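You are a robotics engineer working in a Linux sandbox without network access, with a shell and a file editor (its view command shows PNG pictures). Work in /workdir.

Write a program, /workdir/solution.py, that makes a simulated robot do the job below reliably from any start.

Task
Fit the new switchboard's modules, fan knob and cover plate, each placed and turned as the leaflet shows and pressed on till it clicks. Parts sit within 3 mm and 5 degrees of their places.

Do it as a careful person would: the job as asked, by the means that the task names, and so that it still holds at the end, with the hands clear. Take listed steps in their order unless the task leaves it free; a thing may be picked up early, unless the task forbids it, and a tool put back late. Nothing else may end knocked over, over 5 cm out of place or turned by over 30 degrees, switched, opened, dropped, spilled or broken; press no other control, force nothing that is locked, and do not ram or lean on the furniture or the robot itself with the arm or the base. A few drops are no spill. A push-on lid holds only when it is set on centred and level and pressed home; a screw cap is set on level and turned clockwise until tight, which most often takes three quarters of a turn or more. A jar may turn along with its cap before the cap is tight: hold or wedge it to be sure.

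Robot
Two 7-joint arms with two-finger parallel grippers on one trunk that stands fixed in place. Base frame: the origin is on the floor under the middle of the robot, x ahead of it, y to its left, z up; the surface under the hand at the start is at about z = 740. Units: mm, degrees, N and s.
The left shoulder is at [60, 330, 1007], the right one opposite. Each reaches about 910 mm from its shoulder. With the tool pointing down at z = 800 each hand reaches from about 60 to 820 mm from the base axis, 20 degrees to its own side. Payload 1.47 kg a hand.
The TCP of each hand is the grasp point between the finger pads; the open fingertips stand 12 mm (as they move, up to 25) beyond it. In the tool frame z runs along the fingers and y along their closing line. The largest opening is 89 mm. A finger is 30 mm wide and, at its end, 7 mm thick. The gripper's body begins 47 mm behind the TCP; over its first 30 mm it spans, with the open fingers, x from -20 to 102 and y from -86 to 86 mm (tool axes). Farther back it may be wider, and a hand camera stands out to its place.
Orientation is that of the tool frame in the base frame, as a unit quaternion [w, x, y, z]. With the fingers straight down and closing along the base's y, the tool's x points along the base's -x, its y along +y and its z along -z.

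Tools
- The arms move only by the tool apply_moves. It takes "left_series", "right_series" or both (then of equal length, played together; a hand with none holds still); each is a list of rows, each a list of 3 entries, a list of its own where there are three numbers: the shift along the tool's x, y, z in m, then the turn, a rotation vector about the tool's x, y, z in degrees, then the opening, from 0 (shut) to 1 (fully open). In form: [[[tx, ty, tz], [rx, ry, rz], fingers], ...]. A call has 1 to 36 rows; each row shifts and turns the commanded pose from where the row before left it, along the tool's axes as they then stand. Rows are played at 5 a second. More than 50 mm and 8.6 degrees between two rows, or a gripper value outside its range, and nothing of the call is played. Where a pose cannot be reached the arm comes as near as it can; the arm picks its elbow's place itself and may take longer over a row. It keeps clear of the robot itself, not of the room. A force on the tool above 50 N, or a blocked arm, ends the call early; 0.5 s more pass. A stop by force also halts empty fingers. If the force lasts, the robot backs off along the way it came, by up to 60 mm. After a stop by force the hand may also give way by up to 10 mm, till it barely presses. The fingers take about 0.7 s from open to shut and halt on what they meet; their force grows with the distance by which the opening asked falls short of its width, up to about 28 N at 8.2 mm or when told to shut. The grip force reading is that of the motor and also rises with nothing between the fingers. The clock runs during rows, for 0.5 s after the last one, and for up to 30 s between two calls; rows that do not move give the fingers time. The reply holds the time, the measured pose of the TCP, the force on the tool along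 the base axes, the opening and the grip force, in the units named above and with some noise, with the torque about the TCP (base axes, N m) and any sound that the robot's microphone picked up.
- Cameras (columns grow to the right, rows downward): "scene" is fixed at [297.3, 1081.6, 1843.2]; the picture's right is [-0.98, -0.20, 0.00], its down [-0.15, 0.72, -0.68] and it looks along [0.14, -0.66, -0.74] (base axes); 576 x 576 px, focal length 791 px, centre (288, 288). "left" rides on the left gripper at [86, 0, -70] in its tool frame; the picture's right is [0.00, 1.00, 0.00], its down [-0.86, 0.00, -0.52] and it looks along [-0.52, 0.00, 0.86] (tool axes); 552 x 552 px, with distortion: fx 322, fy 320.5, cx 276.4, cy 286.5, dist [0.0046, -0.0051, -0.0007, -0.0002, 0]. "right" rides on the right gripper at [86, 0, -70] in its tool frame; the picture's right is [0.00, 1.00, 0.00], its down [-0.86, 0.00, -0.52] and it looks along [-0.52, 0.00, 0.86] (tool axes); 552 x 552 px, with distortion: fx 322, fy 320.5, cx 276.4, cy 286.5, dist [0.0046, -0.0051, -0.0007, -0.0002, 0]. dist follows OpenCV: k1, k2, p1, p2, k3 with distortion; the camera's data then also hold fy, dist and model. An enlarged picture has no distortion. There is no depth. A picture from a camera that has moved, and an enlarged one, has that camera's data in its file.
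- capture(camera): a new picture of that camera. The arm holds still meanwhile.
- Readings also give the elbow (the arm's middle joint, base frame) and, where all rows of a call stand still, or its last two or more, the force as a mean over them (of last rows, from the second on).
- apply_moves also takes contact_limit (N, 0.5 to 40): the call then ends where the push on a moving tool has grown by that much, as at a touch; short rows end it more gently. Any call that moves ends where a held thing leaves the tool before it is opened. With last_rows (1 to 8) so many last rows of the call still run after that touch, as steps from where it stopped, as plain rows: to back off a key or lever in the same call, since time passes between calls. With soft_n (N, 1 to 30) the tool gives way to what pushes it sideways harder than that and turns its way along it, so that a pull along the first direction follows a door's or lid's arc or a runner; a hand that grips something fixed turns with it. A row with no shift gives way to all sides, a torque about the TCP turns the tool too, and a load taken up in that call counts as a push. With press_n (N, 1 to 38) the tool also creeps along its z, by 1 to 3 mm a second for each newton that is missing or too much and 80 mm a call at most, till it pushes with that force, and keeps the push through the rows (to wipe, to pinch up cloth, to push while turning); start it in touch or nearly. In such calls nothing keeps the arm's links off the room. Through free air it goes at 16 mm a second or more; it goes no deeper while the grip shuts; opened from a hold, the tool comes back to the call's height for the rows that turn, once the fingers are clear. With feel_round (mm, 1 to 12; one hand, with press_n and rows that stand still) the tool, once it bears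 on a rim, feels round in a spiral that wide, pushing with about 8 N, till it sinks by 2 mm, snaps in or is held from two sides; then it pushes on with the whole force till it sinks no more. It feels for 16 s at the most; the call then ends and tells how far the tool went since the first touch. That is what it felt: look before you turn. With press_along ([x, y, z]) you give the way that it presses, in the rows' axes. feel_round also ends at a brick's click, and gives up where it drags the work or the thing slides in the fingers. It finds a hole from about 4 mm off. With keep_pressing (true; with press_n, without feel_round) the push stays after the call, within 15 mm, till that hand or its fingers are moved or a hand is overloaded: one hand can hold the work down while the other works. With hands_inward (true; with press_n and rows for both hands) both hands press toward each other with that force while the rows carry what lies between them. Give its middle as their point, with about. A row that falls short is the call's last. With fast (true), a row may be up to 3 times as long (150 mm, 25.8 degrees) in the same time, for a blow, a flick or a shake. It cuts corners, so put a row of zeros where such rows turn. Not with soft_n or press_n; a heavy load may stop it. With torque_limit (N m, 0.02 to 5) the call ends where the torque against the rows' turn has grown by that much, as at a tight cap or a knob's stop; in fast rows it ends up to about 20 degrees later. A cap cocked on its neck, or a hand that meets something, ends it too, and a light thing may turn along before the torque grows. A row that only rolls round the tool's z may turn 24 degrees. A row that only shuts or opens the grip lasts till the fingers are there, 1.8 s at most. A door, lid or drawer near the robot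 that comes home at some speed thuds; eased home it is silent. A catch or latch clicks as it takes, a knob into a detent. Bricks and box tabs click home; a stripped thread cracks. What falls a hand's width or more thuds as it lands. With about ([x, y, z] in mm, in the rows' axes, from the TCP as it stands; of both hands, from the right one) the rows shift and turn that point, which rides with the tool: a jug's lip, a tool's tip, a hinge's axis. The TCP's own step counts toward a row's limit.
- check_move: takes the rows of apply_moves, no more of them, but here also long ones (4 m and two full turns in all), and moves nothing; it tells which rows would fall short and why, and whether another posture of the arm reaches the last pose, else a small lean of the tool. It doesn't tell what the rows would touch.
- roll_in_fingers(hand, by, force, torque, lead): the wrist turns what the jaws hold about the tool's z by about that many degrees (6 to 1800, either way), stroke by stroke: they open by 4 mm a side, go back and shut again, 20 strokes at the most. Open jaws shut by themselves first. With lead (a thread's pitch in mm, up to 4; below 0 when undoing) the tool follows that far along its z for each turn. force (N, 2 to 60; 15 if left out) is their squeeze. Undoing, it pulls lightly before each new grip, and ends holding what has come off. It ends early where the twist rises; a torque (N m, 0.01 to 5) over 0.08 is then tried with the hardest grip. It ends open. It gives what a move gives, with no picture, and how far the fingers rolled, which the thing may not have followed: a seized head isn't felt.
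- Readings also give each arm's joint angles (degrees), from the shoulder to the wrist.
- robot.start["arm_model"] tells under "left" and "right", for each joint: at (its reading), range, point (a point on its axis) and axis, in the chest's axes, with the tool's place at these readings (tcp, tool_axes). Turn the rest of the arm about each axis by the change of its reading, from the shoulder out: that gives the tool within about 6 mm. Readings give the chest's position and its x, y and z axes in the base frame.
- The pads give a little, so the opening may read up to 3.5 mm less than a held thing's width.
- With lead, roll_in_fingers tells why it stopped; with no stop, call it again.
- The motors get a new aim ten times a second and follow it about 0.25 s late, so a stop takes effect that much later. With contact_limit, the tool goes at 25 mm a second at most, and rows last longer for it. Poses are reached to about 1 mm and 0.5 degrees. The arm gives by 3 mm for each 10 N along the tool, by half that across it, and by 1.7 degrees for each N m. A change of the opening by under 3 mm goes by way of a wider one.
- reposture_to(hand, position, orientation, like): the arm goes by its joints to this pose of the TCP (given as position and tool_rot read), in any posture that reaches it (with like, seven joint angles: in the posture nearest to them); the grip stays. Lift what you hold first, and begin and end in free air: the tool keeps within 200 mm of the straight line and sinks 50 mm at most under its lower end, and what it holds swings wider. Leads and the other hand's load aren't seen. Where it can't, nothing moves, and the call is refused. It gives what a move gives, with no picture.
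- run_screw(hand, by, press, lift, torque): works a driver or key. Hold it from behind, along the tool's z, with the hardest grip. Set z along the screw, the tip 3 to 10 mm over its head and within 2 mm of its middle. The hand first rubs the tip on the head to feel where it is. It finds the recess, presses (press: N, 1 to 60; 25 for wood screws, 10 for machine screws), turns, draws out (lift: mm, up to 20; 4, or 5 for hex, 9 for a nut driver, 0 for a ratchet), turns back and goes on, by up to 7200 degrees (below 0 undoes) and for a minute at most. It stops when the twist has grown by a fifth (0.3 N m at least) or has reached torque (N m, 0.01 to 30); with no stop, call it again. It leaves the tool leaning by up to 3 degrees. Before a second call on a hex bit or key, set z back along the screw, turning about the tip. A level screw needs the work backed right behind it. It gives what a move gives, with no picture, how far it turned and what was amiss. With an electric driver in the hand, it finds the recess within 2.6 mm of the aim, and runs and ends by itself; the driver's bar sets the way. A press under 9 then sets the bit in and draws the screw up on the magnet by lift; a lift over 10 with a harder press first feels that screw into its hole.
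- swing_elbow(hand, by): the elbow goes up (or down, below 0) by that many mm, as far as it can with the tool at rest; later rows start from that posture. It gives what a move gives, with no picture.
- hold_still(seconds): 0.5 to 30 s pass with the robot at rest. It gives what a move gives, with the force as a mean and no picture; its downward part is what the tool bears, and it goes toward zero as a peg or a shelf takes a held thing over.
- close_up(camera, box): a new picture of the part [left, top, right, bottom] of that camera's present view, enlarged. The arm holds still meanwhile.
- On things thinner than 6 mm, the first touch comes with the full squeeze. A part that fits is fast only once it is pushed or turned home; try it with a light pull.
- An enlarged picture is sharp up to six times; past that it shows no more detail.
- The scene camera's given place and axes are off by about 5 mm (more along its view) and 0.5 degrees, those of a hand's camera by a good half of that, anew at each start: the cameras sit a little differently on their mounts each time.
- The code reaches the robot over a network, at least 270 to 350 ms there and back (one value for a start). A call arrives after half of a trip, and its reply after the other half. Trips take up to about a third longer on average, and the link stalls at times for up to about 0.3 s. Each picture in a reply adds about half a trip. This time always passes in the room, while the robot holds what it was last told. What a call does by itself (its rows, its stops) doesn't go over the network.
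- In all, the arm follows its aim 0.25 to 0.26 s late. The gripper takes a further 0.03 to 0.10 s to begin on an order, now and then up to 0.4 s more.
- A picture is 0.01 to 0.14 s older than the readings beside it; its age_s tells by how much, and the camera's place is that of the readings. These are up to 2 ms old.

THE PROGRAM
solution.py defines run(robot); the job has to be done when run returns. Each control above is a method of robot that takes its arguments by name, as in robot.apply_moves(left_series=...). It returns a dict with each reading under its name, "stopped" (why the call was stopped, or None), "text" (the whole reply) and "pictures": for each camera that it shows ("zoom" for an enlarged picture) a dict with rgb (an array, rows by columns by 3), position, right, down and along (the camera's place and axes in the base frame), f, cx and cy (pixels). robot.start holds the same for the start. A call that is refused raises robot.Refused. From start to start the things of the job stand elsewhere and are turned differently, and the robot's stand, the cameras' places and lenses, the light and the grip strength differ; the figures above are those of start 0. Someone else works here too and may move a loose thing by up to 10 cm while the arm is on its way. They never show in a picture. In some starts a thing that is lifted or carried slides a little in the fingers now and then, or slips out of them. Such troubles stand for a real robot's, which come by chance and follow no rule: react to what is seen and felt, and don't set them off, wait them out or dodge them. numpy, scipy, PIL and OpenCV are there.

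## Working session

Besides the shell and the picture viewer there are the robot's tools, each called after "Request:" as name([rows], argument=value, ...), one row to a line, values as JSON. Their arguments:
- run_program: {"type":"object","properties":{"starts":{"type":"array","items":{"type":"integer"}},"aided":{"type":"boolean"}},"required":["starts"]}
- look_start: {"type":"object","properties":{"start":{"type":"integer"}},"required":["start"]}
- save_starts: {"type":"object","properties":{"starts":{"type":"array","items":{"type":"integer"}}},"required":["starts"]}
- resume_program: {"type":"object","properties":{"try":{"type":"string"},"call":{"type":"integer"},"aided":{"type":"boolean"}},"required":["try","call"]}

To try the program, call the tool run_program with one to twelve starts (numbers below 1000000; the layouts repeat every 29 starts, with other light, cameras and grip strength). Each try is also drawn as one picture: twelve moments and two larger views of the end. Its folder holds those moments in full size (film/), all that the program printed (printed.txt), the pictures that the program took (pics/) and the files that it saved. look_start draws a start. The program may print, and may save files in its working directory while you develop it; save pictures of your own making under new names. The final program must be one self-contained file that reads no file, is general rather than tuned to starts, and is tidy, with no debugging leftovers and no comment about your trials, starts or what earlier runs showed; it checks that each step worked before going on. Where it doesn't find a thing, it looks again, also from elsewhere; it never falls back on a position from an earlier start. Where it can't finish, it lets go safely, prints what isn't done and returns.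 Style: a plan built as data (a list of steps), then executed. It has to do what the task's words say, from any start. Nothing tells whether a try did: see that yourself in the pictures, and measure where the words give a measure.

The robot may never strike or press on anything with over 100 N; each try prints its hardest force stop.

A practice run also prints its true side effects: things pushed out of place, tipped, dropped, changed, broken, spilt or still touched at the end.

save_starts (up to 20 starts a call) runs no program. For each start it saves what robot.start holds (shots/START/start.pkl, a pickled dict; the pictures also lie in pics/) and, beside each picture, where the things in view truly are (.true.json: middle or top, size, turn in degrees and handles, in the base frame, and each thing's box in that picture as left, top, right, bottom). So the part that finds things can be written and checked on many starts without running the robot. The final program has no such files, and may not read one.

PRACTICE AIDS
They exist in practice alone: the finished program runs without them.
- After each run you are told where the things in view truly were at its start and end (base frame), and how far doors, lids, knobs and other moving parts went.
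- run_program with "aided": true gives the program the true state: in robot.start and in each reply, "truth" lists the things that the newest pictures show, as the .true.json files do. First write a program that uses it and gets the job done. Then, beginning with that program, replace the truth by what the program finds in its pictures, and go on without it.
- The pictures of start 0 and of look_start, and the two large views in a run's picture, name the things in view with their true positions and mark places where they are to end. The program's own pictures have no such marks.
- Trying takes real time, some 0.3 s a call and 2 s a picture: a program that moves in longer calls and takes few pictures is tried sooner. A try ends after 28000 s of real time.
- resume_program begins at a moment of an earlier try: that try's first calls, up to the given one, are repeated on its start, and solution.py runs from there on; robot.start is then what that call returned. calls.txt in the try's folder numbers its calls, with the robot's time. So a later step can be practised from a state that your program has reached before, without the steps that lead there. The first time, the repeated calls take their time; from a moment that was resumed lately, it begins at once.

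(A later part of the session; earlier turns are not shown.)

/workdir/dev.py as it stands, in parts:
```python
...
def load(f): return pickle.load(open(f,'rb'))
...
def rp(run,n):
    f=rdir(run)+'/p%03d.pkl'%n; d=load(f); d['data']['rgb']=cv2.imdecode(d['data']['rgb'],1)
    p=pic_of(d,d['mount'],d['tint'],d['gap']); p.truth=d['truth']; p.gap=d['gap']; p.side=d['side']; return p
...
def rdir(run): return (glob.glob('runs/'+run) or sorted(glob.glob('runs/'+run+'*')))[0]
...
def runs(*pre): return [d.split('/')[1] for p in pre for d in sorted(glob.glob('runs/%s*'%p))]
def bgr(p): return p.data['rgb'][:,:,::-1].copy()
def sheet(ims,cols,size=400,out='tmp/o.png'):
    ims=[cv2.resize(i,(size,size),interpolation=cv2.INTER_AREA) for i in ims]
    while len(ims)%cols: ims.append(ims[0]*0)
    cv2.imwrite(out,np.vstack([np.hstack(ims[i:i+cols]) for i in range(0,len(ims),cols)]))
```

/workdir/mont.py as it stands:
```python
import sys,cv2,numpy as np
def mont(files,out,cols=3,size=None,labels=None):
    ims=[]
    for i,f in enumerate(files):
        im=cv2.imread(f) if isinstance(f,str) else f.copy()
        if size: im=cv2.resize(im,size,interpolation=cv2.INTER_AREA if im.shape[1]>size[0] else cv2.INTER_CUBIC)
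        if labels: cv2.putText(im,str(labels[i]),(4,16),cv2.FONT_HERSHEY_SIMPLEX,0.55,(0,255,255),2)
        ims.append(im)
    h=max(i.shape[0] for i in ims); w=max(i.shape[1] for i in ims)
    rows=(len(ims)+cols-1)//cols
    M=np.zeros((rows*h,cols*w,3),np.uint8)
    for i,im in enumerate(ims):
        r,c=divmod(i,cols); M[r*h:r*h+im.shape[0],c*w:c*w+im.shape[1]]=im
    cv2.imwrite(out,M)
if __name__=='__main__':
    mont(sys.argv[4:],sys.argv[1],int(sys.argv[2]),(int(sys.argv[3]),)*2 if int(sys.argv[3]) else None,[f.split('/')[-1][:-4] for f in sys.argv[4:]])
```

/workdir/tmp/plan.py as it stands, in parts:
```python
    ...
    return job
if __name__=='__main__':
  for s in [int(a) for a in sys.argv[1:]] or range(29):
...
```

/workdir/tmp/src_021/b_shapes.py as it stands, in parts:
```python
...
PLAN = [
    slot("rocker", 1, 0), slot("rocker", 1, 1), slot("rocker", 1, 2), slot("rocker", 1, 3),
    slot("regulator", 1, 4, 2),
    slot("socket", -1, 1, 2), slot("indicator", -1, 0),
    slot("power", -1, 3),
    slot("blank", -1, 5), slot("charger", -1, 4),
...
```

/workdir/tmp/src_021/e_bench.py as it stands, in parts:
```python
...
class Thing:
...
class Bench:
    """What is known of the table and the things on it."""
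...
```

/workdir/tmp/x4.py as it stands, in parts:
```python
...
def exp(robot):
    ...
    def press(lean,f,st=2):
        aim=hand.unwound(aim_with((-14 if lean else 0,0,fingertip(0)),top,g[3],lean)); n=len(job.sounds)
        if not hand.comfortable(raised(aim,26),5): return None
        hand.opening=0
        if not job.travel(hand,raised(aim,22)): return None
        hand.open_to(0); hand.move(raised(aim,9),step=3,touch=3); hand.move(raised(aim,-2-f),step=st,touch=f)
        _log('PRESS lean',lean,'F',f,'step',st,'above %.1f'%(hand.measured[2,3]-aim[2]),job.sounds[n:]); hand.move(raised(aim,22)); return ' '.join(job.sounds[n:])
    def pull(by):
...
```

Request:
run_program(starts=[58,61,67,72,73,80,83,85], aided=true)

```text
start 58: the program ran to its end; ended at 568 s after 304 calls; force stops 0; side effects: none; picture: runs/023_start58/film.png
truly, at the start (base frame, mm): grid box middle [586.0, 72.0, 767.0], turned -91.0 degrees; rocker module middle [470.0, -213.0, 760.0], turned 107.0 degrees; rocker module middle [395.0, -403.0, 756.0], turned 128.0 degrees; rocker module middle [544.0, -173.0, 760.0], turned -155.0 degrees; rocker module middle [747.0, -398.0, 756.0], turned -40.0 degrees; regulator module middle [624.0, -177.0, 764.0], turned -26.0 degrees; indicator module middle [372.0, -194.0, 756.0], turned 30.0 degrees; socket module middle [608.0, -284.0, 759.0], turned 9.0 degrees; power module middle [729.0, -311.0, 756.0], turned 142.0 degrees; charger module middle [433.0, 59.0, 755.0], turned -126.0 degrees; blank module middle [523.0, -339.0, 759.0], turned 149.0 degrees; fan knob middle [720.0, -84.0, 747.0], turned 173.0 degrees; cover plate middle [519.0, 429.0, 756.0], turned -162.0 degrees; module tray middle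 [565.0, -240.0, 745.0], turned -90.0 degrees; cover tray middle [541.0, 376.0, 746.0], turned -84.0 degrees
truly, at the end (base frame, mm): grid box middle [586.0, 72.0, 767.0], turned -91.0 degrees; rocker module middle [470.0, -213.0, 760.0], turned 107.0 degrees; rocker module middle [658.0, -308.0, 755.0], turned -12.0 degrees; rocker module middle [621.0, 60.0, 790.0], turned -91.0 degrees; rocker module middle [590.0, 116.0, 810.0], turned -60.0 degrees; regulator module middle [620.0, 27.0, 794.0], turned -91.0 degrees; indicator module middle [372.0, -194.0, 756.0], turned 30.0 degrees; socket module middle [634.0, -227.0, 766.0], turned 79.0 degrees; power module middle [735.0, -59.0, 751.0], turned -178.0 degrees; charger module middle [630.0, 95.0, 804.0], turned -134.0 degrees; fan knob middle [620.0, 27.0, 811.0], turned -91.0 degrees; cover plate middle [519.0, 429.0, 756.0], turned -162.0 degrees; cover tray middle [541.0, 376.0, 746.0], turned -84.0 degrees; module tray middle [565.0, -240.0, 745.0], turned -90.0 degrees
..................................................................................................
...................................................................................................
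...................................................................................................
...................................................................................................
...................................................................................................
...................................................................................................
...................................................................................................
...................................................................................................
...................................................................................................
...................................................................................................
...................................................................................................
...................................................................................................
...................................................................................................
...................................................................................................
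...................................................................................................
...................................................................................................
...................................................................................................
...................................................................................................
...................................................................................................
...................................................................................................
...................................................................................................
...................................................................................................
...................................................................................................
...................................................................................................
...................................................................................................

start 61: the program ran to its end; ended at 582 s after 321 calls; force stops 0; side effects: none; picture: runs/023_start61/film.png
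truly, at the start (base frame, mm): grid box middle [615.0, 76.0, 767.0], turned -92.0 degrees; rocker module middle [507.0, -231.0, 760.0], turned -86.0 degrees; rocker module middle [701.0, -293.0, 760.0], turned 10.0 degrees; rocker module middle [768.0, -104.0, 756.0], turned -5.0 degrees; rocker module middle [514.0, -126.0, 760.0], turned -98.0 degrees; regulator module middle [635.0, -265.0, 764.0], turned 109.0 degrees; indicator module middle [665.0, -148.0, 760.0], turned -129.0 degrees; socket module middle [792.0, -299.0, 755.0], turned -7.0 degrees; power module middle [434.0, -93.0, 756.0], turned 46.0 degrees; charger module middle [442.0, -230.0, 755.0], turned 9.0 degrees; blank module middle [491.0, -424.0, 755.0], turned 89.0 degrees; fan knob middle [603.0, -431.0, 747.0], turned -80.0 degrees; cover plate middle [564.0, 419.0, 756.0], turned 64.0 degrees; module tray middle [615.0, -240.0, 745.0], turned -90.0 degrees
truly, at the end (base frame, mm): grid box middle [615.0, 77.0, 767.0], turned -92.0 degrees; rocker module middle [507.0, -231.0, 760.0], turned -86.0 degrees; rocker module middle [608.0, 91.0, 810.0], turned 53.0 degrees; rocker module middle [819.0, -212.0, 756.0], turned 176.0 degrees; rocker module middle [650.0, 64.0, 790.0], turned -92.0 degrees; regulator module middle [649.0, 31.0, 794.0], turned -92.0 degrees; indicator module middle [665.0, -148.0, 760.0], turned -130.0 degrees; socket module middle [620.0, -187.0, 759.0], turned -9.0 degrees; power module middle [602.0, 3.0, 805.0], turned 11.0 degrees; charger module middle [672.0, 162.0, 809.0], turned -15.0 degrees; blank module middle [710.0, -235.0, 759.0], turned 89.0 degrees; fan knob middle [649.0, 31.0, 811.0], turned -96.0 degrees; cover plate middle [564.0, 419.0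, 756.0], turned 64.0 degrees; cover tray middle [591.0, 395.0, 746.0], turned -87.0 degrees; module tray middle [615.0, -240.0, 745.0], turned -90.0 degrees
..................................................................................................
...................................................................................................
...................................................................................................
...................................................................................................
...................................................................................................
...................................................................................................
...................................................................................................
...................................................................................................
...................................................................................................
...................................................................................................
...................................................................................................
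...................................................................................................
...................................................................................................
...................................................................................................
...................................................................................................
...................................................................................................
...................................................................................................
...................................................................................................
...................................................................................................
...................................................................................................
...................................................................................................
...................................................................................................
...................................................................................................
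...................................................................................................
...................................................................................................

start 67: the program ran to its end; ended at 517 s after 285 calls; force stops 0; side effects: none; picture: runs/023_start67/film.png
truly, at the start (base frame, mm): grid box middle [615.0, -42.0, 767.0], turned -91.0 degrees; rocker module middle [539.0, -422.0, 760.0], turned 120.0 degrees; rocker module middle [622.0, -313.0, 760.0], turned 50.0 degrees; rocker module middle [651.0, -556.0, 756.0], turned 30.0 degrees; rocker module middle [745.0, -528.0, 756.0], turned -174.0 degrees; regulator module middle [812.0, -325.0, 760.0], turned -73.0 degrees; indicator module middle [548.0, -507.0, 756.0], turned -143.0 degrees; socket module middle [543.0, -304.0, 759.0], turned -71.0 degrees; power module middle [445.0, -213.0, 756.0], turned -61.0 degrees; charger module middle [437.0, -110.0, 755.0], turned -46.0 degrees; blank module middle [705.0, -395.0, 759.0], turned -174.0 degrees; fan knob middle [430.0, -313.0, 747.0], turned 154.0 degrees; cover plate middle [544.0, 313.0, 756.0], turned -4.0 degrees; module tray middle [615.0, -340.0, 745.0], turned -90.0 degrees; cover tray middle [618.0, 278.0, 746.0], turned -98.0 degrees
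truly, at the end (base frame, mm): grid box middle [615.0, -42.0, 767.0], turned -91.0 degrees; rocker module middle [649.0, -53.0, 790.0], turned -90.0 degrees; rocker module middle [619.0, -319.0, 760.0], turned 65.0 degrees; rocker module middle [616.0, -283.0, 755.0], turned 64.0 degrees; rocker module middle [745.0, -528.0, 756.0], turned -174.0 degrees; regulator module middle [649.0, -87.0, 795.0], turned -91.0 degrees; indicator module middle [548.0, -507.0, 756.0], turned -143.0 degrees; socket module middle [543.0, -304.0, 759.0], turned -71.0 degrees; power module middle [606.0, -96.0, 810.0], turned -93.0 degrees; charger module middle [555.0, -63.0, 804.0], turned -9.0 degrees; blank module middle [705.0, -395.0, 759.0], turned -174.0 degrees; fan knob middle [649.0, -87.0, 813.0], turned -90.0 degrees; cover plate middle [544.0, 313.0, 756.0], turned -4.0 degrees; module tray middle [615.0, -340.0, 745.0], turned -90.0 degrees; cover tray middle [618.0, 278.0, 746.0], turned -98.0 degrees
..................................................................................................
...................................................................................................
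...................................................................................................
...................................................................................................
...................................................................................................
...................................................................................................
...................................................................................................
...................................................................................................
...................................................................................................
...................................................................................................
...................................................................................................
...................................................................................................
...................................................................................................
...................................................................................................
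...................................................................................................
...................................................................................................
...................................................................................................
...................................................................................................
...................................................................................................
...................................................................................................
...................................................................................................
...................................................................................................
...................................................................................................
...................................................................................................
...................................................................................................

start 72: the program ran to its end; ended at 558 s after 330 calls; force stops 0; side effects: none; picture: runs/023_start72/film.png
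truly, at the start (base frame, mm): grid box middle [630.0, 65.0, 767.0], turned -90.0 degrees; rocker module middle [684.0, -290.0, 760.0], turned -47.0 degrees; rocker module middle [485.0, 35.0, 756.0], turned 12.0 degrees; rocker module middle [708.0, -130.0, 760.0], turned 96.0 degrees; rocker module middle [805.0, -215.0, 756.0], turned 158.0 degrees; regulator module middle [493.0, -434.0, 760.0], turned -125.0 degrees; indicator module middle [681.0, -399.0, 756.0], turned -50.0 degrees; socket module middle [432.0, -178.0, 755.0], turned -111.0 degrees; power module middle [726.0, -229.0, 760.0], turned 96.0 degrees; charger module middle [664.0, -460.0, 755.0], turned -150.0 degrees; blank module middle [633.0, -198.0, 759.0], turned 151.0 degrees; fan knob middle [788.0, 174.0, 747.0], turned -49.0 degrees; cover plate middle [654.0, 337.0, 756.0], turned -155.0 degrees; module tray middle [615.0, -240.0, 745.0], turned -90.0 degrees; cover tray middle [620.0, 370.0, 746.0], turned -90.0 degrees
truly, at the end (base frame, mm): grid box middle [630.0, 65.0, 767.0], turned -90.0 degrees; rocker module middle [681.0, -287.0, 760.0], turned -39.0 degrees; rocker module middle [665.0, 54.0, 790.0], turned -90.0 degrees; rocker module middle [580.0, -173.0, 760.0], turned 95.0 degrees; rocker module middle [688.0, 92.0, 810.0], turned 163.0 degrees; regulator module middle [665.0, 20.0, 794.0], turned -90.0 degrees; indicator module middle [681.0, -399.0, 756.0], turned -50.0 degrees; socket module middle [723.0, -308.0, 766.0], turned -121.0 degrees; power module middle [572.0, 27.0, 810.0], turned 130.0 degrees; charger module middle [652.0, -39.0, 804.0], turned -116.0 degrees; blank module middle [643.0, -336.0, 759.0], turned 155.0 degrees; fan knob middle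 [665.0, 20.0, 811.0], turned -90.0 degrees; cover plate middle [654.0, 337.0, 756.0], turned -155.0 degrees; cover tray middle [620.0, 370.0, 746.0], turned -90.0 degrees; module tray middle [615.0, -240.0, 745.0], turned -90.0 degrees
..................................................................................................
...................................................................................................
...................................................................................................
...................................................................................................
...................................................................................................
...................................................................................................
...................................................................................................
...................................................................................................
...................................................................................................
...................................................................................................
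...................................................................................................
...................................................................................................
...................................................................................................
...................................................................................................
...................................................................................................
...................................................................................................
...................................................................................................
...................................................................................................
...................................................................................................
...................................................................................................
...................................................................................................
...................................................................................................
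...................................................................................................
...................................................................................................
...................................................................................................

start 73: the program ran to its end; ended at 601 s after 316 calls; force stops 0; side effects: none; picture: runs/023_start73/film.png
truly, at the start (base frame, mm): grid box middle [690.0, 71.0, 767.0], turned -88.0 degrees; rocker module middle [486.0, -179.0, 756.0], turned -53.0 degrees; rocker module middle [508.0, -443.0, 756.0], turned 13.0 degrees; rocker module middle [526.0, -6.0, 756.0], turned 44.0 degrees; rocker module middle [608.0, -435.0, 756.0], turned -58.0 degrees; regulator module middle [837.0, -229.0, 760.0], turned -122.0 degrees; indicator module middle [772.0, -253.0, 760.0], turned -11.0 degrees; socket module middle [486.0, -315.0, 755.0], turned -60.0 degrees; power module middle [698.0, -148.0, 760.0], turned 31.0 degrees; charger module middle [695.0, -308.0, 759.0], turned 56.0 degrees; blank module middle [745.0, -438.0, 755.0], turned -159.0 degrees; fan knob middle [861.0, -400.0, 747.0], turned -70.0 degrees; cover plate middle [588.0, 432.0, 756.0], turned 38.0 degrees; cover tray middle [637.0, 400.0, 746.0], turned -82.0 degrees; module tray middle [665.0, -240.0, 745.0], turned -90.0 degrees
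truly, at the end (base frame, mm): grid box middle [690.0, 71.0, 767.0], turned -88.0 degrees; rocker module middle [726.0, 60.0, 790.0], turned -88.0 degrees; rocker module middle [677.0, 60.0, 805.0], turned 45.0 degrees; rocker module middle [517.0, -2.0, 762.0], turned 45.0 degrees; rocker module middle [608.0, -435.0, 756.0], turned -58.0 degrees; regulator module middle [727.0, 27.0, 794.0], turned -88.0 degrees; indicator module middle [778.0, -255.0, 760.0], turned -3.0 degrees; socket module middle [716.0, -257.0, 765.0], turned -64.0 degrees; power module middle [650.0, 27.0, 810.0], turned 58.0 degrees; charger module middle [647.0, -5.0, 809.0], turned 69.0 degrees; blank module middle [672.0, -257.0, 754.0], turned 11.0 degrees; fan knob middle [727.0, 27.0, 811.0], turned -92.0 degrees; cover plate middle [588.0, 432.0, 756.0], turned 38.0 degrees; cover tray middle [637.0, 400.0, 746.0], turned -82.0 degrees
..................................................................................................
...................................................................................................
...................................................................................................
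...................................................................................................
...................................................................................................
...................................................................................................
...................................................................................................
...................................................................................................
...................................................................................................
...................................................................................................
...................................................................................................
...................................................................................................
...................................................................................................
...................................................................................................
...................................................................................................
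...................................................................................................
...................................................................................................
...................................................................................................
...................................................................................................
...................................................................................................
...................................................................................................
...................................................................................................
...................................................................................................
...................................................................................................
...................................................................................................

start 80: the program ran to its end; ended at 473 s after 273 calls; force stops 0; side effects: none; picture: runs/023_start80/film.png
truly, at the start (base frame, mm): grid box middle [638.0, 18.0, 767.0], turned -91.0 degrees; rocker module middle [780.0, -80.0, 756.0], turned -164.0 degrees; rocker module middle [447.0, -89.0, 756.0], turned 62.0 degrees; rocker module middle [620.0, -376.0, 760.0], turned -161.0 degrees; rocker module middle [433.0, -428.0, 756.0], turned 61.0 degrees; regulator module middle [699.0, -200.0, 764.0], turned -94.0 degrees; indicator module middle [771.0, -444.0, 756.0], turned -80.0 degrees; socket module middle [616.0, -485.0, 755.0], turned -95.0 degrees; power module middle [688.0, -267.0, 760.0], turned -139.0 degrees; charger module middle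 [789.0, -279.0, 755.0], turned -136.0 degrees; blank module middle [519.0, -206.0, 759.0], turned -173.0 degrees; fan knob middle [440.0, -167.0, 747.0], turned -17.0 degrees; cover plate middle [581.0, 354.0, 756.0], turned 169.0 degrees; cover tray middle [559.0, 316.0, 746.0], turned -89.0 degrees; module tray middle [615.0, -290.0, 745.0], turned -90.0 degrees
truly, at the end (base frame, mm): grid box middle [638.0, 18.0, 767.0], turned -91.0 degrees; rocker module middle [722.0, -245.0, 766.0], turned -174.0 degrees; rocker module middle [447.0, -89.0, 756.0], turned 62.0 degrees; rocker module middle [672.0, 6.0, 790.0], turned -91.0 degrees; rocker module middle [432.0, -427.0, 756.0], turned 61.0 degrees; regulator module middle [672.0, -28.0, 794.0], turned -91.0 degrees; indicator module middle [771.0, -444.0, 756.0], turned -80.0 degrees; socket module middle [588.0, -259.0, 759.0], turned -100.0 degrees; power module middle [688.0, -268.0, 760.0], turned -139.0 degrees; charger module middle [789.0, -279.0, 755.0], turned -136.0 degrees; blank module middle [511.0, -225.0, 754.0], turned -130.0 degrees; fan knob middle [672.0, -28.0, 811.0], turned -90.0 degrees; cover plate middle [581.0, 354.0, 756.0], turned 169.0 degrees; cover tray middle [559.0, 316.0, 746.0], turned -89.0 degrees; module tray middle [615.0, -290.0, 745.0], turned -90.0 degrees
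..................................................................................................
...................................................................................................
...................................................................................................
...................................................................................................
...................................................................................................
...................................................................................................
...................................................................................................
...................................................................................................
...................................................................................................
...................................................................................................
...................................................................................................
...................................................................................................
...................................................................................................
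...................................................................................................
...................................................................................................
...................................................................................................
...................................................................................................
...................................................................................................
...................................................................................................
...................................................................................................
...................................................................................................
...................................................................................................
...................................................................................................
...................................................................................................
...................................................................................................

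start 83: the program ran to its end; ended at 525 s after 291 calls; force stops 0; side effects: none; picture: runs/023_start83/film.png
truly, at the start (base frame, mm): grid box middle [655.0, 91.0, 767.0], turned -170.0 degrees; rocker module middle [641.0, -156.0, 760.0], turned -68.0 degrees; rocker module middle [628.0, -388.0, 756.0], turned 122.0 degrees; rocker module middle [543.0, -72.0, 756.0], turned 85.0 degrees; rocker module middle [560.0, -258.0, 760.0], turned -8.0 degrees; regulator module middle [650.0, -227.0, 764.0], turned 158.0 degrees; indicator module middle [703.0, -282.0, 760.0], turned 1.0 degrees; socket module middle [647.0, -294.0, 759.0], turned 88.0 degrees; power module middle [617.0, -92.0, 756.0], turned 62.0 degrees; charger module middle [763.0, -283.0, 759.0], turned -146.0 degrees; blank module middle [494.0, -337.0, 755.0], turned 7.0 degrees; fan knob middle [829.0, -147.0, 747.0], turned -116.0 degrees; cover plate middle [706.0, 357.0, 755.0], turned 5.0 degrees; cover tray middle [664.0, 401.0, 746.0], turned -87.0 degrees
truly, at the end (base frame, mm): grid box middle [655.0, 91.0, 767.0], turned -170.0 degrees; rocker module middle [658.0, -134.0, 755.0], turned -70.0 degrees; rocker module middle [628.0, -389.0, 756.0], turned 122.0 degrees; rocker module middle [650.0, 55.0, 790.0], turned -170.0 degrees; rocker module middle [567.0, 108.0, 810.0], turned 17.0 degrees; regulator module middle [617.0, 49.0, 794.0], turned -170.0 degrees; indicator module middle [703.0, -282.0, 760.0], turned 1.0 degrees; socket module middle [614.0, -149.0, 759.0], turned 94.0 degrees; power module middle [600.0, 121.0, 804.0], turned 35.0 degrees; charger module middle [772.0, -213.0, 759.0], turned -128.0 degrees; blank module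 middle [739.0, -307.0, 754.0], turned 45.0 degrees; fan knob middle [617.0, 49.0, 811.0], turned -172.0 degrees; cover plate middle [706.0, 357.0, 755.0], turned 5.0 degrees; cover tray middle [664.0, 401.0, 746.0], turned -87.0 degrees
..................................................................................................
...................................................................................................
...................................................................................................
...................................................................................................
...................................................................................................
...................................................................................................
...................................................................................................
...................................................................................................
...................................................................................................
...................................................................................................
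...................................................................................................
...................................................................................................
...................................................................................................
...................................................................................................
...................................................................................................
...................................................................................................
...................................................................................................
...................................................................................................
...................................................................................................
...................................................................................................
...................................................................................................
...................................................................................................
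...................................................................................................
...................................................................................................
...................................................................................................

start 85: the program ran to its end; ended at 295 s after 161 calls; force stops 0; side effects: regulator knob is still touched; picture: runs/023_start85/film.png
truly, at the start (base frame, mm): grid box middle [579.0, 57.0, 767.0], turned -89.0 degrees; rocker module middle [385.0, 27.0, 756.0], turned -85.0 degrees; rocker module middle [667.0, -474.0, 756.0], turned 23.0 degrees; rocker module middle [502.0, -424.0, 756.0], turned -85.0 degrees; rocker module middle [681.0, -231.0, 760.0], turned -175.0 degrees; regulator module middle [622.0, -191.0, 764.0], turned -37.0 degrees; indicator module middle [539.0, -217.0, 760.0], turned -173.0 degrees; socket module middle [506.0, -149.0, 759.0], turned 174.0 degrees; power module middle [626.0, -259.0, 760.0], turned 129.0 degrees; charger module middle [425.0, 130.0, 755.0], turned 12.0 degrees; blank module middle [390.0, -266.0, 755.0], turned 140.0 degrees; fan knob middle [738.0, -74.0, 747.0], turned 71.0 degrees; cover plate middle [509.0, 454.0, 756.0], turned -89.0 degrees; module tray middle [565.0, -240.0, 745.0], turned -90.0 degrees; cover tray middle [491.0, 362.0, 746.0], turned -85.0 degrees
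truly, at the end (base frame, mm): grid box middle [579.0, 57.0, 767.0], turned -89.0 degrees; rocker module middle [613.0, 46.0, 790.0], turned -89.0 degrees; rocker module middle [667.0, -474.0, 756.0], turned 23.0 degrees; rocker module middle [502.0, -424.0, 756.0], turned -85.0 degrees; rocker module middle [667.0, -292.0, 760.0], turned -172.0 degrees; regulator module middle [614.0, 13.0, 794.0], turned -89.0 degrees; indicator module middle [539.0, -217.0, 760.0], turned -173.0 degrees; socket module middle [506.0, -149.0, 759.0], turned 174.0 degrees; power module middle [626.0, -259.0, 760.0], turned 129.0 degrees; charger module middle [425.0, 130.0, 755.0], turned 12.0 degrees; fan knob middle [737.0, -75.0, 790.0], turned 71.0 degrees; cover plate middle [509.0, 454.0, 756.0], turned -89.0 degrees; switchboard leaflet middle [886.0, 71.0, 873.0], turned -93.0 degrees; module tray middle [565.0, -240.0, 745.0], turned -90.0 degrees; cover tray middle [491.0, 362.0, 746.0], turned -85.0 degrees
..................................................................................................
...................................................................................................
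...................................................................................................
...................................................................................................
...................................................................................................
...................................................................................................
...................................................................................................
...................................................................................................
...................................................................................................
...................................................................................................
...................................................................................................
...................................................................................................
...................................................................................................
...................................................................................................
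...................................................................................................
...................................................................................................
...................................................................................................
...................................................................................................
...................................................................................................
...................................................................................................
...................................................................................................
...................................................................................................
...................................................................................................
...................................................................................................
...................................................................................................
```

```bash
cd /workdir; for r in 58 61 67 72 73 80 83; do echo "== $r"; ./lg 023_start$r 0 9999 200 | grep -E "PRESS|PULL.*heard|CLICKS|TRUTH" | sed -e 's/^ *[0-9]* [0-9.]* //' -e "s/heard: //g" -e "s/'//g" -e 's/\.0//g' -e 's/PRESS lean/P/' -e 's/step/s/' -e 's/above/^/' -e 's/TRUTH//' | tr '\n' ';' | cut -c1-900; echo; done; ./lg 023_start85 125 9999 170 | tail -22
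```

```text
== 58
P 35 F 3 s 1 ^ 1.9 [snap];P 15 F 14 s 2 ^ 1.4 [pop]; [(regul, [620, 26, 802], -91, 1), (fan k, [620, 26, 819], -91, 1)]; [(regul, [620, 26, 795], -91, 0), (fan k, [620, 26, 813], -91, 0)];P 25 F 3 s 1 ^ 1.4 [];P 25 F 8 s 2 ^ 1.7 [];P 25 F 14 s 2 ^ 1.6 [];CLICKS 2; [(regul, [620, 27, 794], -91, 0), (fan k, [620, 27, 811], -91, 0)];

== 61
P 45 F 3 s 1 ^ 1.8 [snap];P 15 F 14 s 2 ^ 1.4 [pop]; [(regul, [647, 30, 803], -92, 3), (fan k, [647, 31, 820], -96, 3)]; [(regul, [649, 31, 795], -92, 0), (fan k, [649, 31, 813], -96, 0)];P 25 F 3 s 1 ^ 1.4 [];P 25 F 8 s 2 ^ 1.5 [];P 25 F 14 s 2 ^ 1.5 [];CLICKS 2; [(regul, [649, 31, 794], -92, 0), (fan k, [649, 31, 811], -96, 0)];

== 67
P 45 F 3 s 1 ^ 2 [snap];P 15 F 14 s 2 ^ 1.4 [pop]; [(regul, [649, -87, 802], -91, 1), (fan k, [649, -87, 819], -90, 1)]; [(regul, [649, -87, 795], -91, 0), (fan k, [649, -87, 813], -90, 0)];P 25 F 3 s 1 ^ 1.6 [];P 25 F 8 s 2 ^ 1.6 [];P 25 F 14 s 2 ^ 1.6 [];CLICKS 2; [(regul, [649, -87, 794], -91, 0), (fan k, [649, -87, 811], -90, 0)];

== 72
P 45 F 8 s 2 ^ 1.3 [snap];P 15 F 14 s 2 ^ 0.7 [];P 25 F 8 s 2 ^ 1 [];P 25 F 14 s 2 ^ 0.9 [pop]; [(regul, [665, 20, 801], -90, 0), (fan k, [665, 20, 819], -90, 0)]; [(regul, [665, 20, 795], -90, 0), (fan k, [665, 20, 813], -90, 0)];P 25 F 3 s 1 ^ 0.6 [];P 25 F 8 s 2 ^ 0.7 [];P 25 F 14 s 2 ^ 0.8 [];CLICKS 2; [(regul, [665, 20, 794], -90, 0), (fan k, [665, 20, 811], -90, 0)];

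== 73
P 35 F 8 s 2 ^ 2.1 [snap];P 25 F 8 s 2 ^ 1.7 [pop]; [(regul, [726, 27, 802], -88, 1), (fan k, [726, 27, 819], -92, 1)]; [(regul, [726, 26, 795], -88, 0), (fan k, [726, 26, 813], -92, 0)];P 25 F 3 s 1 ^ 1.9 [];P 25 F 8 s 2 ^ 1.8 [];P 25 F 14 s 2 ^ 1.8 [];CLICKS 2; [(regul, [727, 27, 794], -88, 0), (fan k, [727, 27, 811], -92, 0)];

== 80
P 45 F 3 s 1 ^ 1.6 [snap];P 15 F 14 s 2 ^ 1.1 [pop]; [(regul, [671, -28, 799], -91, 1), (fan k, [671, -28, 816], -90, 1)]; [(regul, [671, -28, 795], -91, 0), (fan k, [671, -28, 813], -90, 0)];P 25 F 3 s 1 ^ 1.2 [];P 25 F 8 s 2 ^ 1.2 [];P 25 F 14 s 2 ^ 1.2 [];CLICKS 2; [(regul, [672, -28, 794], -91, 0), (fan k, [672, -28, 811], -90, 0)];

== 83
P 35 F 8 s 2 ^ 1.8 [snap, pop]; [(regul, [617, 48, 801], -170, 2), (fan k, [617, 48, 819], -172, 2)]; [(regul, [617, 49, 795], -170, 0), (fan k, [617, 49, 813], -172, 0)];P 25 F 3 s 1 ^ 1.7 [];P 25 F 8 s 2 ^ 1.7 [];P 25 F 14 s 2 ^ 1.7 [];CLICKS 2; [(regul, [617, 49, 794], -170, 0), (fan k, [617, 49, 811], -172, 0)];

149 272.5 grip 17 gap 16.3 
150 276.7 SOUND heard: snap
150 276.7 move r stop to [613.6 12.7 818.1 -89.3 0. ] off [0. -0. 10.7 -0. 0. ] F [-0.9 -0.4 0. ] gap 16.3 heard: snap 
154 282.1 plan knob [737.1 -73. 740.8] y71.0 t0.0 right w26 pick [736. -75. 773. 71. 12.] place [614. 15. 835. -89. 12.] seat d4 [68. -90. -46. 139. -63. 105. 32.]
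157 286.7 identify p38 [737. -73. 741.] knob [738.3 -73.7 740.9] y70.7 t0.0 knob w195 sh0.78 sup0.71 | err [0.3 0.3 1.4] y-0.3 tilt0
158 291.9 move r ok to [737.7 -75.6 773. 70.7 12. ] off [0.2 0.2 -0.4 -0.2 0.1] F [-0.6 0.4 0.2] gap 41.6 
159 293.8 grip 0 gap 26.3 
161 294.9 cannot right [613.6 14.3 877.2 -89.3 12. ] short: row 4 (row 4: joint 1 at its end (1 is at the shoulder); short by 42.0 mm and 39.0 degrees; another posture of
Traceback (most recent call last):
 File "solution.py", line 1580, in run
 try: exp(robot)
 ~~~^^^^^^^
 File "solution.py", line 1590, in exp
 if seat: job.set_into(step,at); break
 ~~~~~~~~~~~~^^^^^^^^^
 File "solution.py", line 1404, in set_into
 self.bring_over(grip.aim_for(bench.box @ in_box))
 ~~~~~~~~~~~~~~~^^^^^^^^^^^^^^^^^^^^^^^^^^^^^^^^^^
 File "solution.py", line 1384, in bring_over
 raise Trouble(f"the {self.grip.kind} cannot be brought to its place")
<run_path>.Trouble: the knob cannot be brought to its place
```

```bash
cd /workdir
./py - <<'EOF'
from dev import *
m=load('shots/0/start.pkl')['arm_model']; print(m['left']['range'],m['right']['range'])
EOF
cat runs/02[13]_*/printed.txt | grep -E "cannot (left|right)|noroute" | sed -e 's/  */ /g' | cut -c1-150 | awk '{$1="";$2=""; print}' | cut -c1-130 | head -30; grep -h -E "DROPPED|EXC" runs/023_*/printed.txt | sed -e 's/  */ /g' | awk '{print $4,$5,$NF}' | sort | uniq -c | tr '\n' ';'
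```

```text
[[-175.0, 175.0], [-116.0, 118.0], [-175.0, 175.0], [-3.0, 181.0], [-175.0, 175.0], [-95.0, 178.0], [-175.0, 175.0]] [[-175.0, 175.0], [-116.0, 118.0], [-175.0, 175.0], [-3.0, 181.0], [-175.0, 175.0], [-95.0, 178.0], [-175.0, 175.0]]
  cannot right [726. 46.2 857. 92.2 35. ] short: row 7 (row 7: the arm is stretched; short by 153.0 mm and 0.0 degrees; another po
  cannot right [726. 46.4 825.8 92.2 35. ] short: row 10, 11 (row 10: the arm is stretched; short by 155.0 mm and 0.0 degrees; ano
  cannot right [726.1 45. 826.4 92.2 45. ] short: row 10, 11 (row 10: the arm is stretched; short by 146.0 mm and 0.0 degrees; ano
  cannot right [726.1 44.1 829. 92.2 35. ] short: row 10, 11 (row 10: the arm is stretched; short by 154.0 mm and 0.0 degrees; ano
  cannot right [726.2 42.1 829.2 92.2 45. ] short: row 10, 11 (row 10: the arm is stretched; short by 145.0 mm and 0.0 degrees; an
  cannot right [726.6 23.8 858.2 92.3 35. ] short: row 7 (row 7: the arm is stretched; short by 146.0 mm and 0.0 degrees; another 
  cannot right [726.6 23.6 826. 92.3 35. ] short: row 10, 11 (row 10: the arm is stretched; short by 148.0 mm and 0.0 degrees; ano
  cannot right [726.7 22.1 826.6 92.3 45. ] short: row 10, 11 (row 10: the arm is stretched; short by 139.0 mm and 0.0 degrees; an
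  cannot right [726.7 21.3 829.3 92.3 35. ] short: row 10, 11 (row 10: the arm is stretched; short by 147.0 mm and 0.0 degrees; an
  cannot right [726.8 19.3 829.4 92.3 45. ] short: row 10, 11 (row 10: the arm is stretched; short by 138.0 mm and 0.0 degrees; an
  cannot right [ 543.2 -303.7 826.4 -71.2 0. ] short: row 3, 4 (row 3: joint 3, 5 at its end (1 is at the shoulder); short by 25.0
  cannot right [ 705.4 -394.8 826.4 6. 0. ] short: row 2 (row 2: joint 3 at its end (1 is at the shoulder); short by 32.0 mm and 2
  cannot left [554.9 -24.2 882.8 50.1 50. ] short: row 4 (row 4: joint 1 at its end (1 is at the shoulder); short by 22.0 mm and 1
  cannot left [572.1 -3.7 910. 50.1 35. ] short: row 4 (row 4: joint 1 at its end (1 is at the shoulder); short by 6.0 mm and 5.0 
  cannot left [554.9 -24.2 882.8 50.1 50. ] short: row 2 (row 2: joint 1 at its end (1 is at the shoulder); short by 22.0 mm and 1
  cannot left [572.1 -3.7 910. 50.1 35. ] short: row 4 (row 4: joint 1 at its end (1 is at the shoulder); short by 6.0 mm and 4.0 
  cannot left [554.9 -24.2 882.8 50.1 50. ] short: row 4 (row 4: joint 1 at its end (1 is at the shoulder); short by 22.0 mm and 1
  cannot left [572.1 -3.7 910. 50.1 35. ] short: row 4 (row 4: joint 1 at its end (1 is at the shoulder); short by 6.0 mm and 5.0 
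  cannot right [ 688.5 -266.8 826.3 41.4 -0. ] short: row 2 (row 2: the arm is stretched; short by 39.0 mm and 14.0 degrees; anoth
  cannot right [625.4 -69.2 864. 52.4 0. ] short: row 1 (row 1: the arm is stretched; short by 72.0 mm and 1.0 degrees; another po
  cannot right [585.6 102.1 868.2 43.8 0. ] short: row 1 (row 1: the arm is stretched; short by 146.0 mm and 4.0 degrees; another 
  cannot right [674.6 -4.6 852.1 72.1 0. ] short: row 2, 3 (row 2: the arm is stretched; short by 167.0 mm and 3.0 degrees; anothe
  cannot right [652.2 -28.6 854.6 79.8 0. ] short: row 1 (row 1: the arm is stretched; short by 121.0 mm and 5.0 degrees; another 
  cannot right [615.9 79.7 867.5 64.8 0. ] short: row 1 (row 1: the arm is stretched; short by 158.0 mm and 1.0 degrees; another p
  cannot right [581.6 -15.1 864.5 75.3 0. ] short: row 1 (row 1: the arm is stretched; short by 57.0 mm and 2.0 degrees; another p
  cannot right [622.1 54. 854.9 92.5 0. ] short: row 2 (row 2: the arm is stretched; short by 145.0 mm and 9.0 degrees; another po
  cannot right [606.7 75.9 865.3 96.4 0. ] short: row 1 (row 1: the arm is stretched; short by 147.0 mm and 10.0 degrees; another 
  cannot right [663. 19.5 859.9 44.6 0. ] short: row 2, 3 (row 2: the arm is stretched; short by 169.0 mm and 5.0 degrees; another
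  cannot right [629.6 4.7 857.3 74.1 0. ] short: row 3 (row 3: the arm is stretched; short by 112.0 mm and 0.0 degrees; another po
  cannot right [ 788.3 -277.3 824.5 -45.9 12. ] short: row 2 (row 2: joint 7 at its end (1 is at the shoulder); short by 175.0 mm 
      1 Trouble('the hand blank');      1 Trouble('the hand charger');      1 Trouble('the hand power');      1 Trouble('the hand socket');      1 ValueError('min() iterable empty');      2 blank table 0;      3 blank table 85;      1 blank table 93;      2 charger box 0;      2 charger box 85;      1 charger box 86;      4 power box 0;      2 power box 85;      5 rocker box 0;      1 rocker box 85;      2 rocker table 0;      1 rocker table 180;      1 rocker table 83;      3 rocker table 85;      3 socket table 0;      1 socket table 83;      2 socket table 85;
```

```bash
cd /workdir; cat > tmp/ds.py <<'EOF'
from dev import *
import re
def drops():
    out=[]
    for run in runs('023'):
        L=open(rdir(run)+'/printed.txt').read().splitlines()
        for i,l in enumerate(L):
            if 'SHOTS' in l:
                ns=eval(l[l.index('['):]); out.append(dict(run=run,where=l.split()[3],ns=ns,kind=L[i+1].split()[3],call=int(l.split()[0])))
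    return out
def bench_of(run,call):
    d=load(rdir(run)+'/s%04d.pkl'%call); b=Bench(); b.box,b.leaflet,b.table,b.trays,b.edge=[d[k] for k in('box','leaflet','table','trays','edge')]
    m=cv2.imdecode(d['maps'],0); b.wood,b.blue=m&1,m>>1; b.things=[Thing(*t) for t in d['things']]; b.done=PLAN[:d['done']]; b.aims=d['aims']
    if run.startswith('023'): b.done=[PLAN[3],PLAN[4],PLAN[10]][:d['done']]
    return b
if __name__=='__main__':
    D=drops()
    sheet([bgr(rp(d['run'],d['ns'][0])) for d in D if d['where']=='table'],7,180,'tmp/o.png')
    last={d['run']:d for d in D if d['where']=='box'}
    sheet([bgr(rp(d['run'],d['ns'][0])) for d in last.values()],3,420,'tmp/o2.png'); print(len(D))
EOF
./py tmp/ds.py
```

```text
36
```

View /workdir/tmp/o.png

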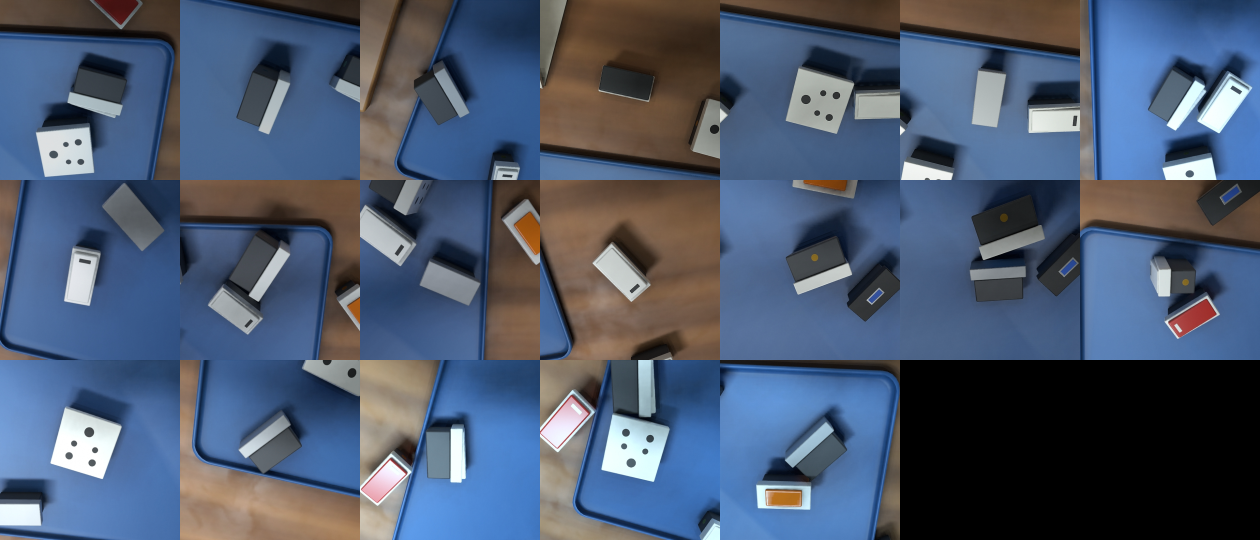

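View /workdir/tmp/o2.png

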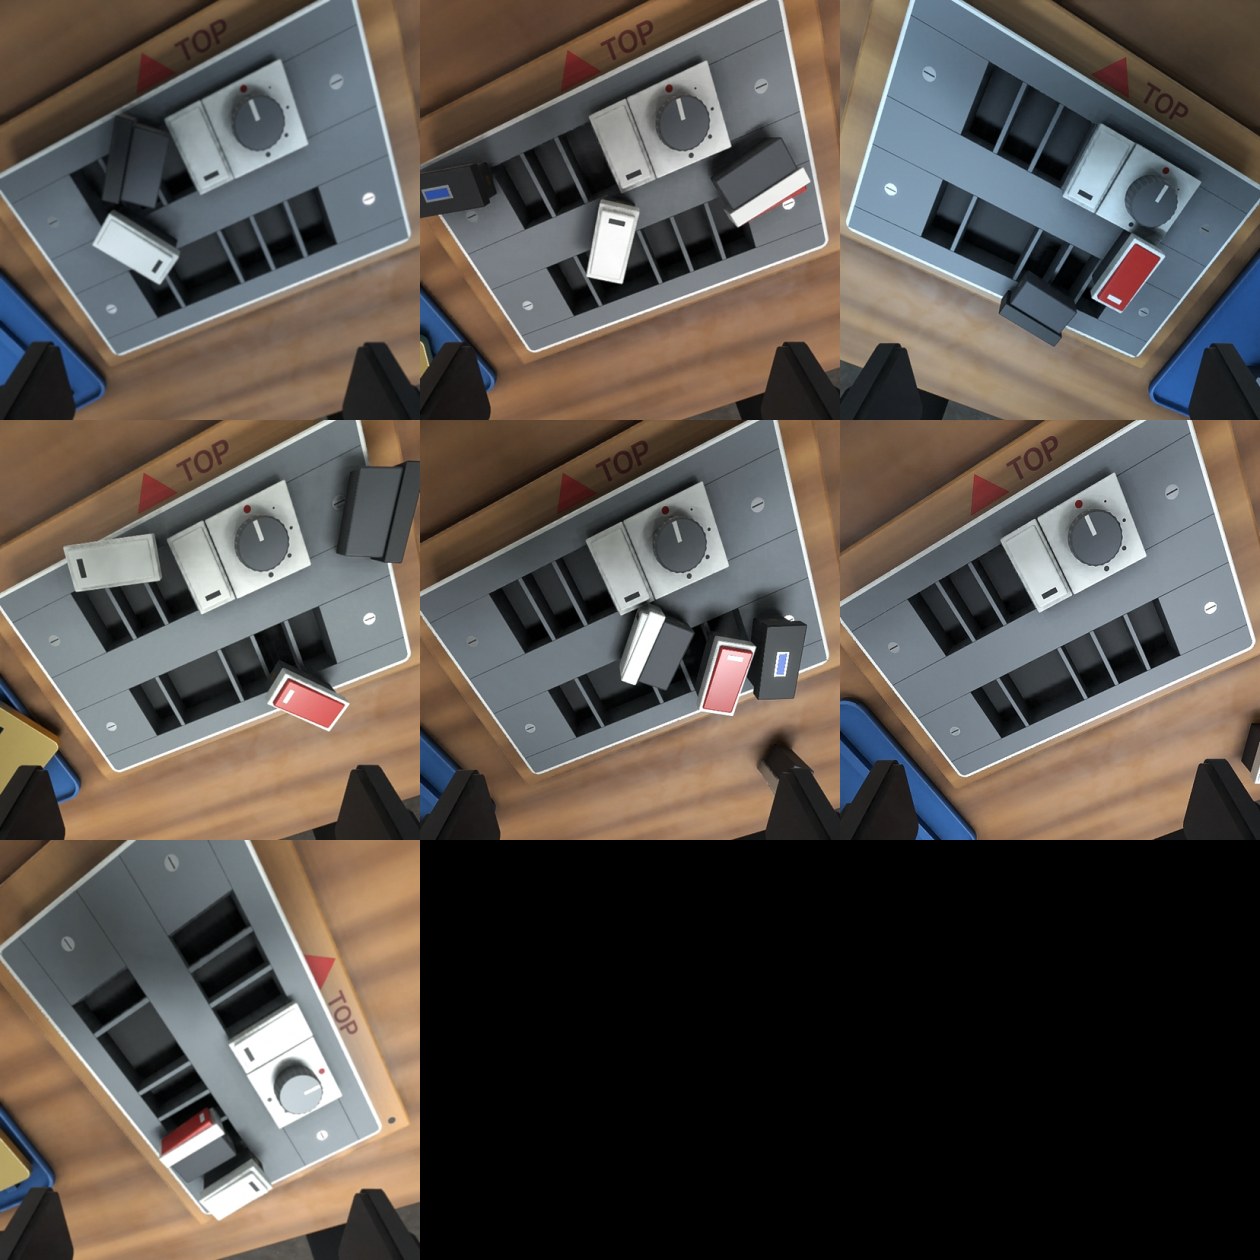

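```bash
cd /workdir; grep -c "cannot [lr]" runs/02[13]_*/printed.txt | grep -v ":0" | tr '\n' ' '; echo; for r in 021_start42 023_start67 023_start80; do ./lg $r 0 9999 330 | grep -E "cannot [lr]| plan|wound" | awk '/cannot/{if(!c++)print last"\n"$0; next} {if(c)print substr($0,1,190); c=0; last=$0}' | sed -e 's/plan.*t0.0//' | cut -c1-300 | head -9; echo; done; sed -n '/^def Hand/p' src/d_hand.py; grep -h " plan " runs/02[13]_*/printed.txt | sed -e 's/.*\[//' -e 's/\]//' | awk '{b=($6<0?"j6neg":"") ($5>70||$5<-70?"j5":"") ($2<-70?"j2":"") ($3>70||$3<-70?"j3":"") ($1>70||$1<-70?"j1":""); c[b]++} END{for(k in c)print k,c[k]}'
```

```text
runs/021_start42/printed.txt:10 runs/023_start67/printed.txt:2 runs/023_start72/printed.txt:6 runs/023_start80/printed.txt:12 runs/023_start85/printed.txt:7 
 88 172.8  right w44 pick [485. -283. 781. -127. 35.] place [726. 46. 816. 92. 35.] seat d8 [-8. -39. -15. 145. -5. 58. -19.]
 96 187.4 cannot right [726. 46.2 857. 92.2 35. ] short: row 7 (row 7: the arm is stretched; short by 153.0 mm and 0.0 degrees; another posture of the arm reaches the last pose)
108 196.4  right w44 pick [613. -478. 780. 19. -0.] place [604. -228. 785. -60. -0.] RELAY d8 [-25. 36. 48. 108. -42. 85. 170.]
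151 285.7  right w44 pick [485. -283. 781. -127. 35.] place [727. 24. 816. 92. 35.] seat d8 [-7. -39. -16. 145. -6. 58. -19.]
159 299.7 cannot right [726.6 23.8 858.2 92.3 35. ] short: row 7 (row 7: the arm is stretched; short by 146.0 mm and 0.0 degrees; another posture of the arm reaches the last pose)
171 309.1  right w44 pick [482. -286. 779. 53. 0.] place [604. -228. 785. -60. 0.] RELAY d8 [-24. 36. 47. 109. -41. 85. 170.]

141 270.7  right w26 pick [430. -312. 768. -86. -0.] place [648. -87. 831. 29. 0.] seat d8 [70. -91. -45. 138. -64. 106. 33.]
233 404.4 cannot right [543.2 -303.7 826.4 -71.2 0. ] short: row 3, 4 (row 3: joint 3, 5 at its end (1 is at the shoulder); short by 25.0 mm and 37.0 degrees; another posture of the arm reaches the last pose)
236 409.9 wound right [109. 10. -143. 116. -163. -61. 139.]

104 207.2  right w26 pick [440. -168. 768. 28. -0.] place [672. -28. 831. -46. -0.] seat d8 [18. 50. 14. 59. -11. 72. -58.]
238 420.4 cannot right [688.5 -266.8 826.3 41.4 -0. ] short: row 2 (row 2: the arm is stretched; short by 39.0 mm and 14.0 degrees; another posture of the arm reaches the last pose)
269 466.2 wound left [128. 41. -159. 145. 25. 64. -44.]
270 471.3 unwound left [-7. -40. -15. 146. -6. 59. -18.]
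271 471.3 cannot right [788.3 -277.3 824.5 -45.9 12. ] short: row 2 (row 2: joint 7 at its end (1 is at the shoulder); short by 175.0 mm and 17.0 degrees; another posture of the arm reaches the last pose)

j2 11
 120
j2j1 1
```

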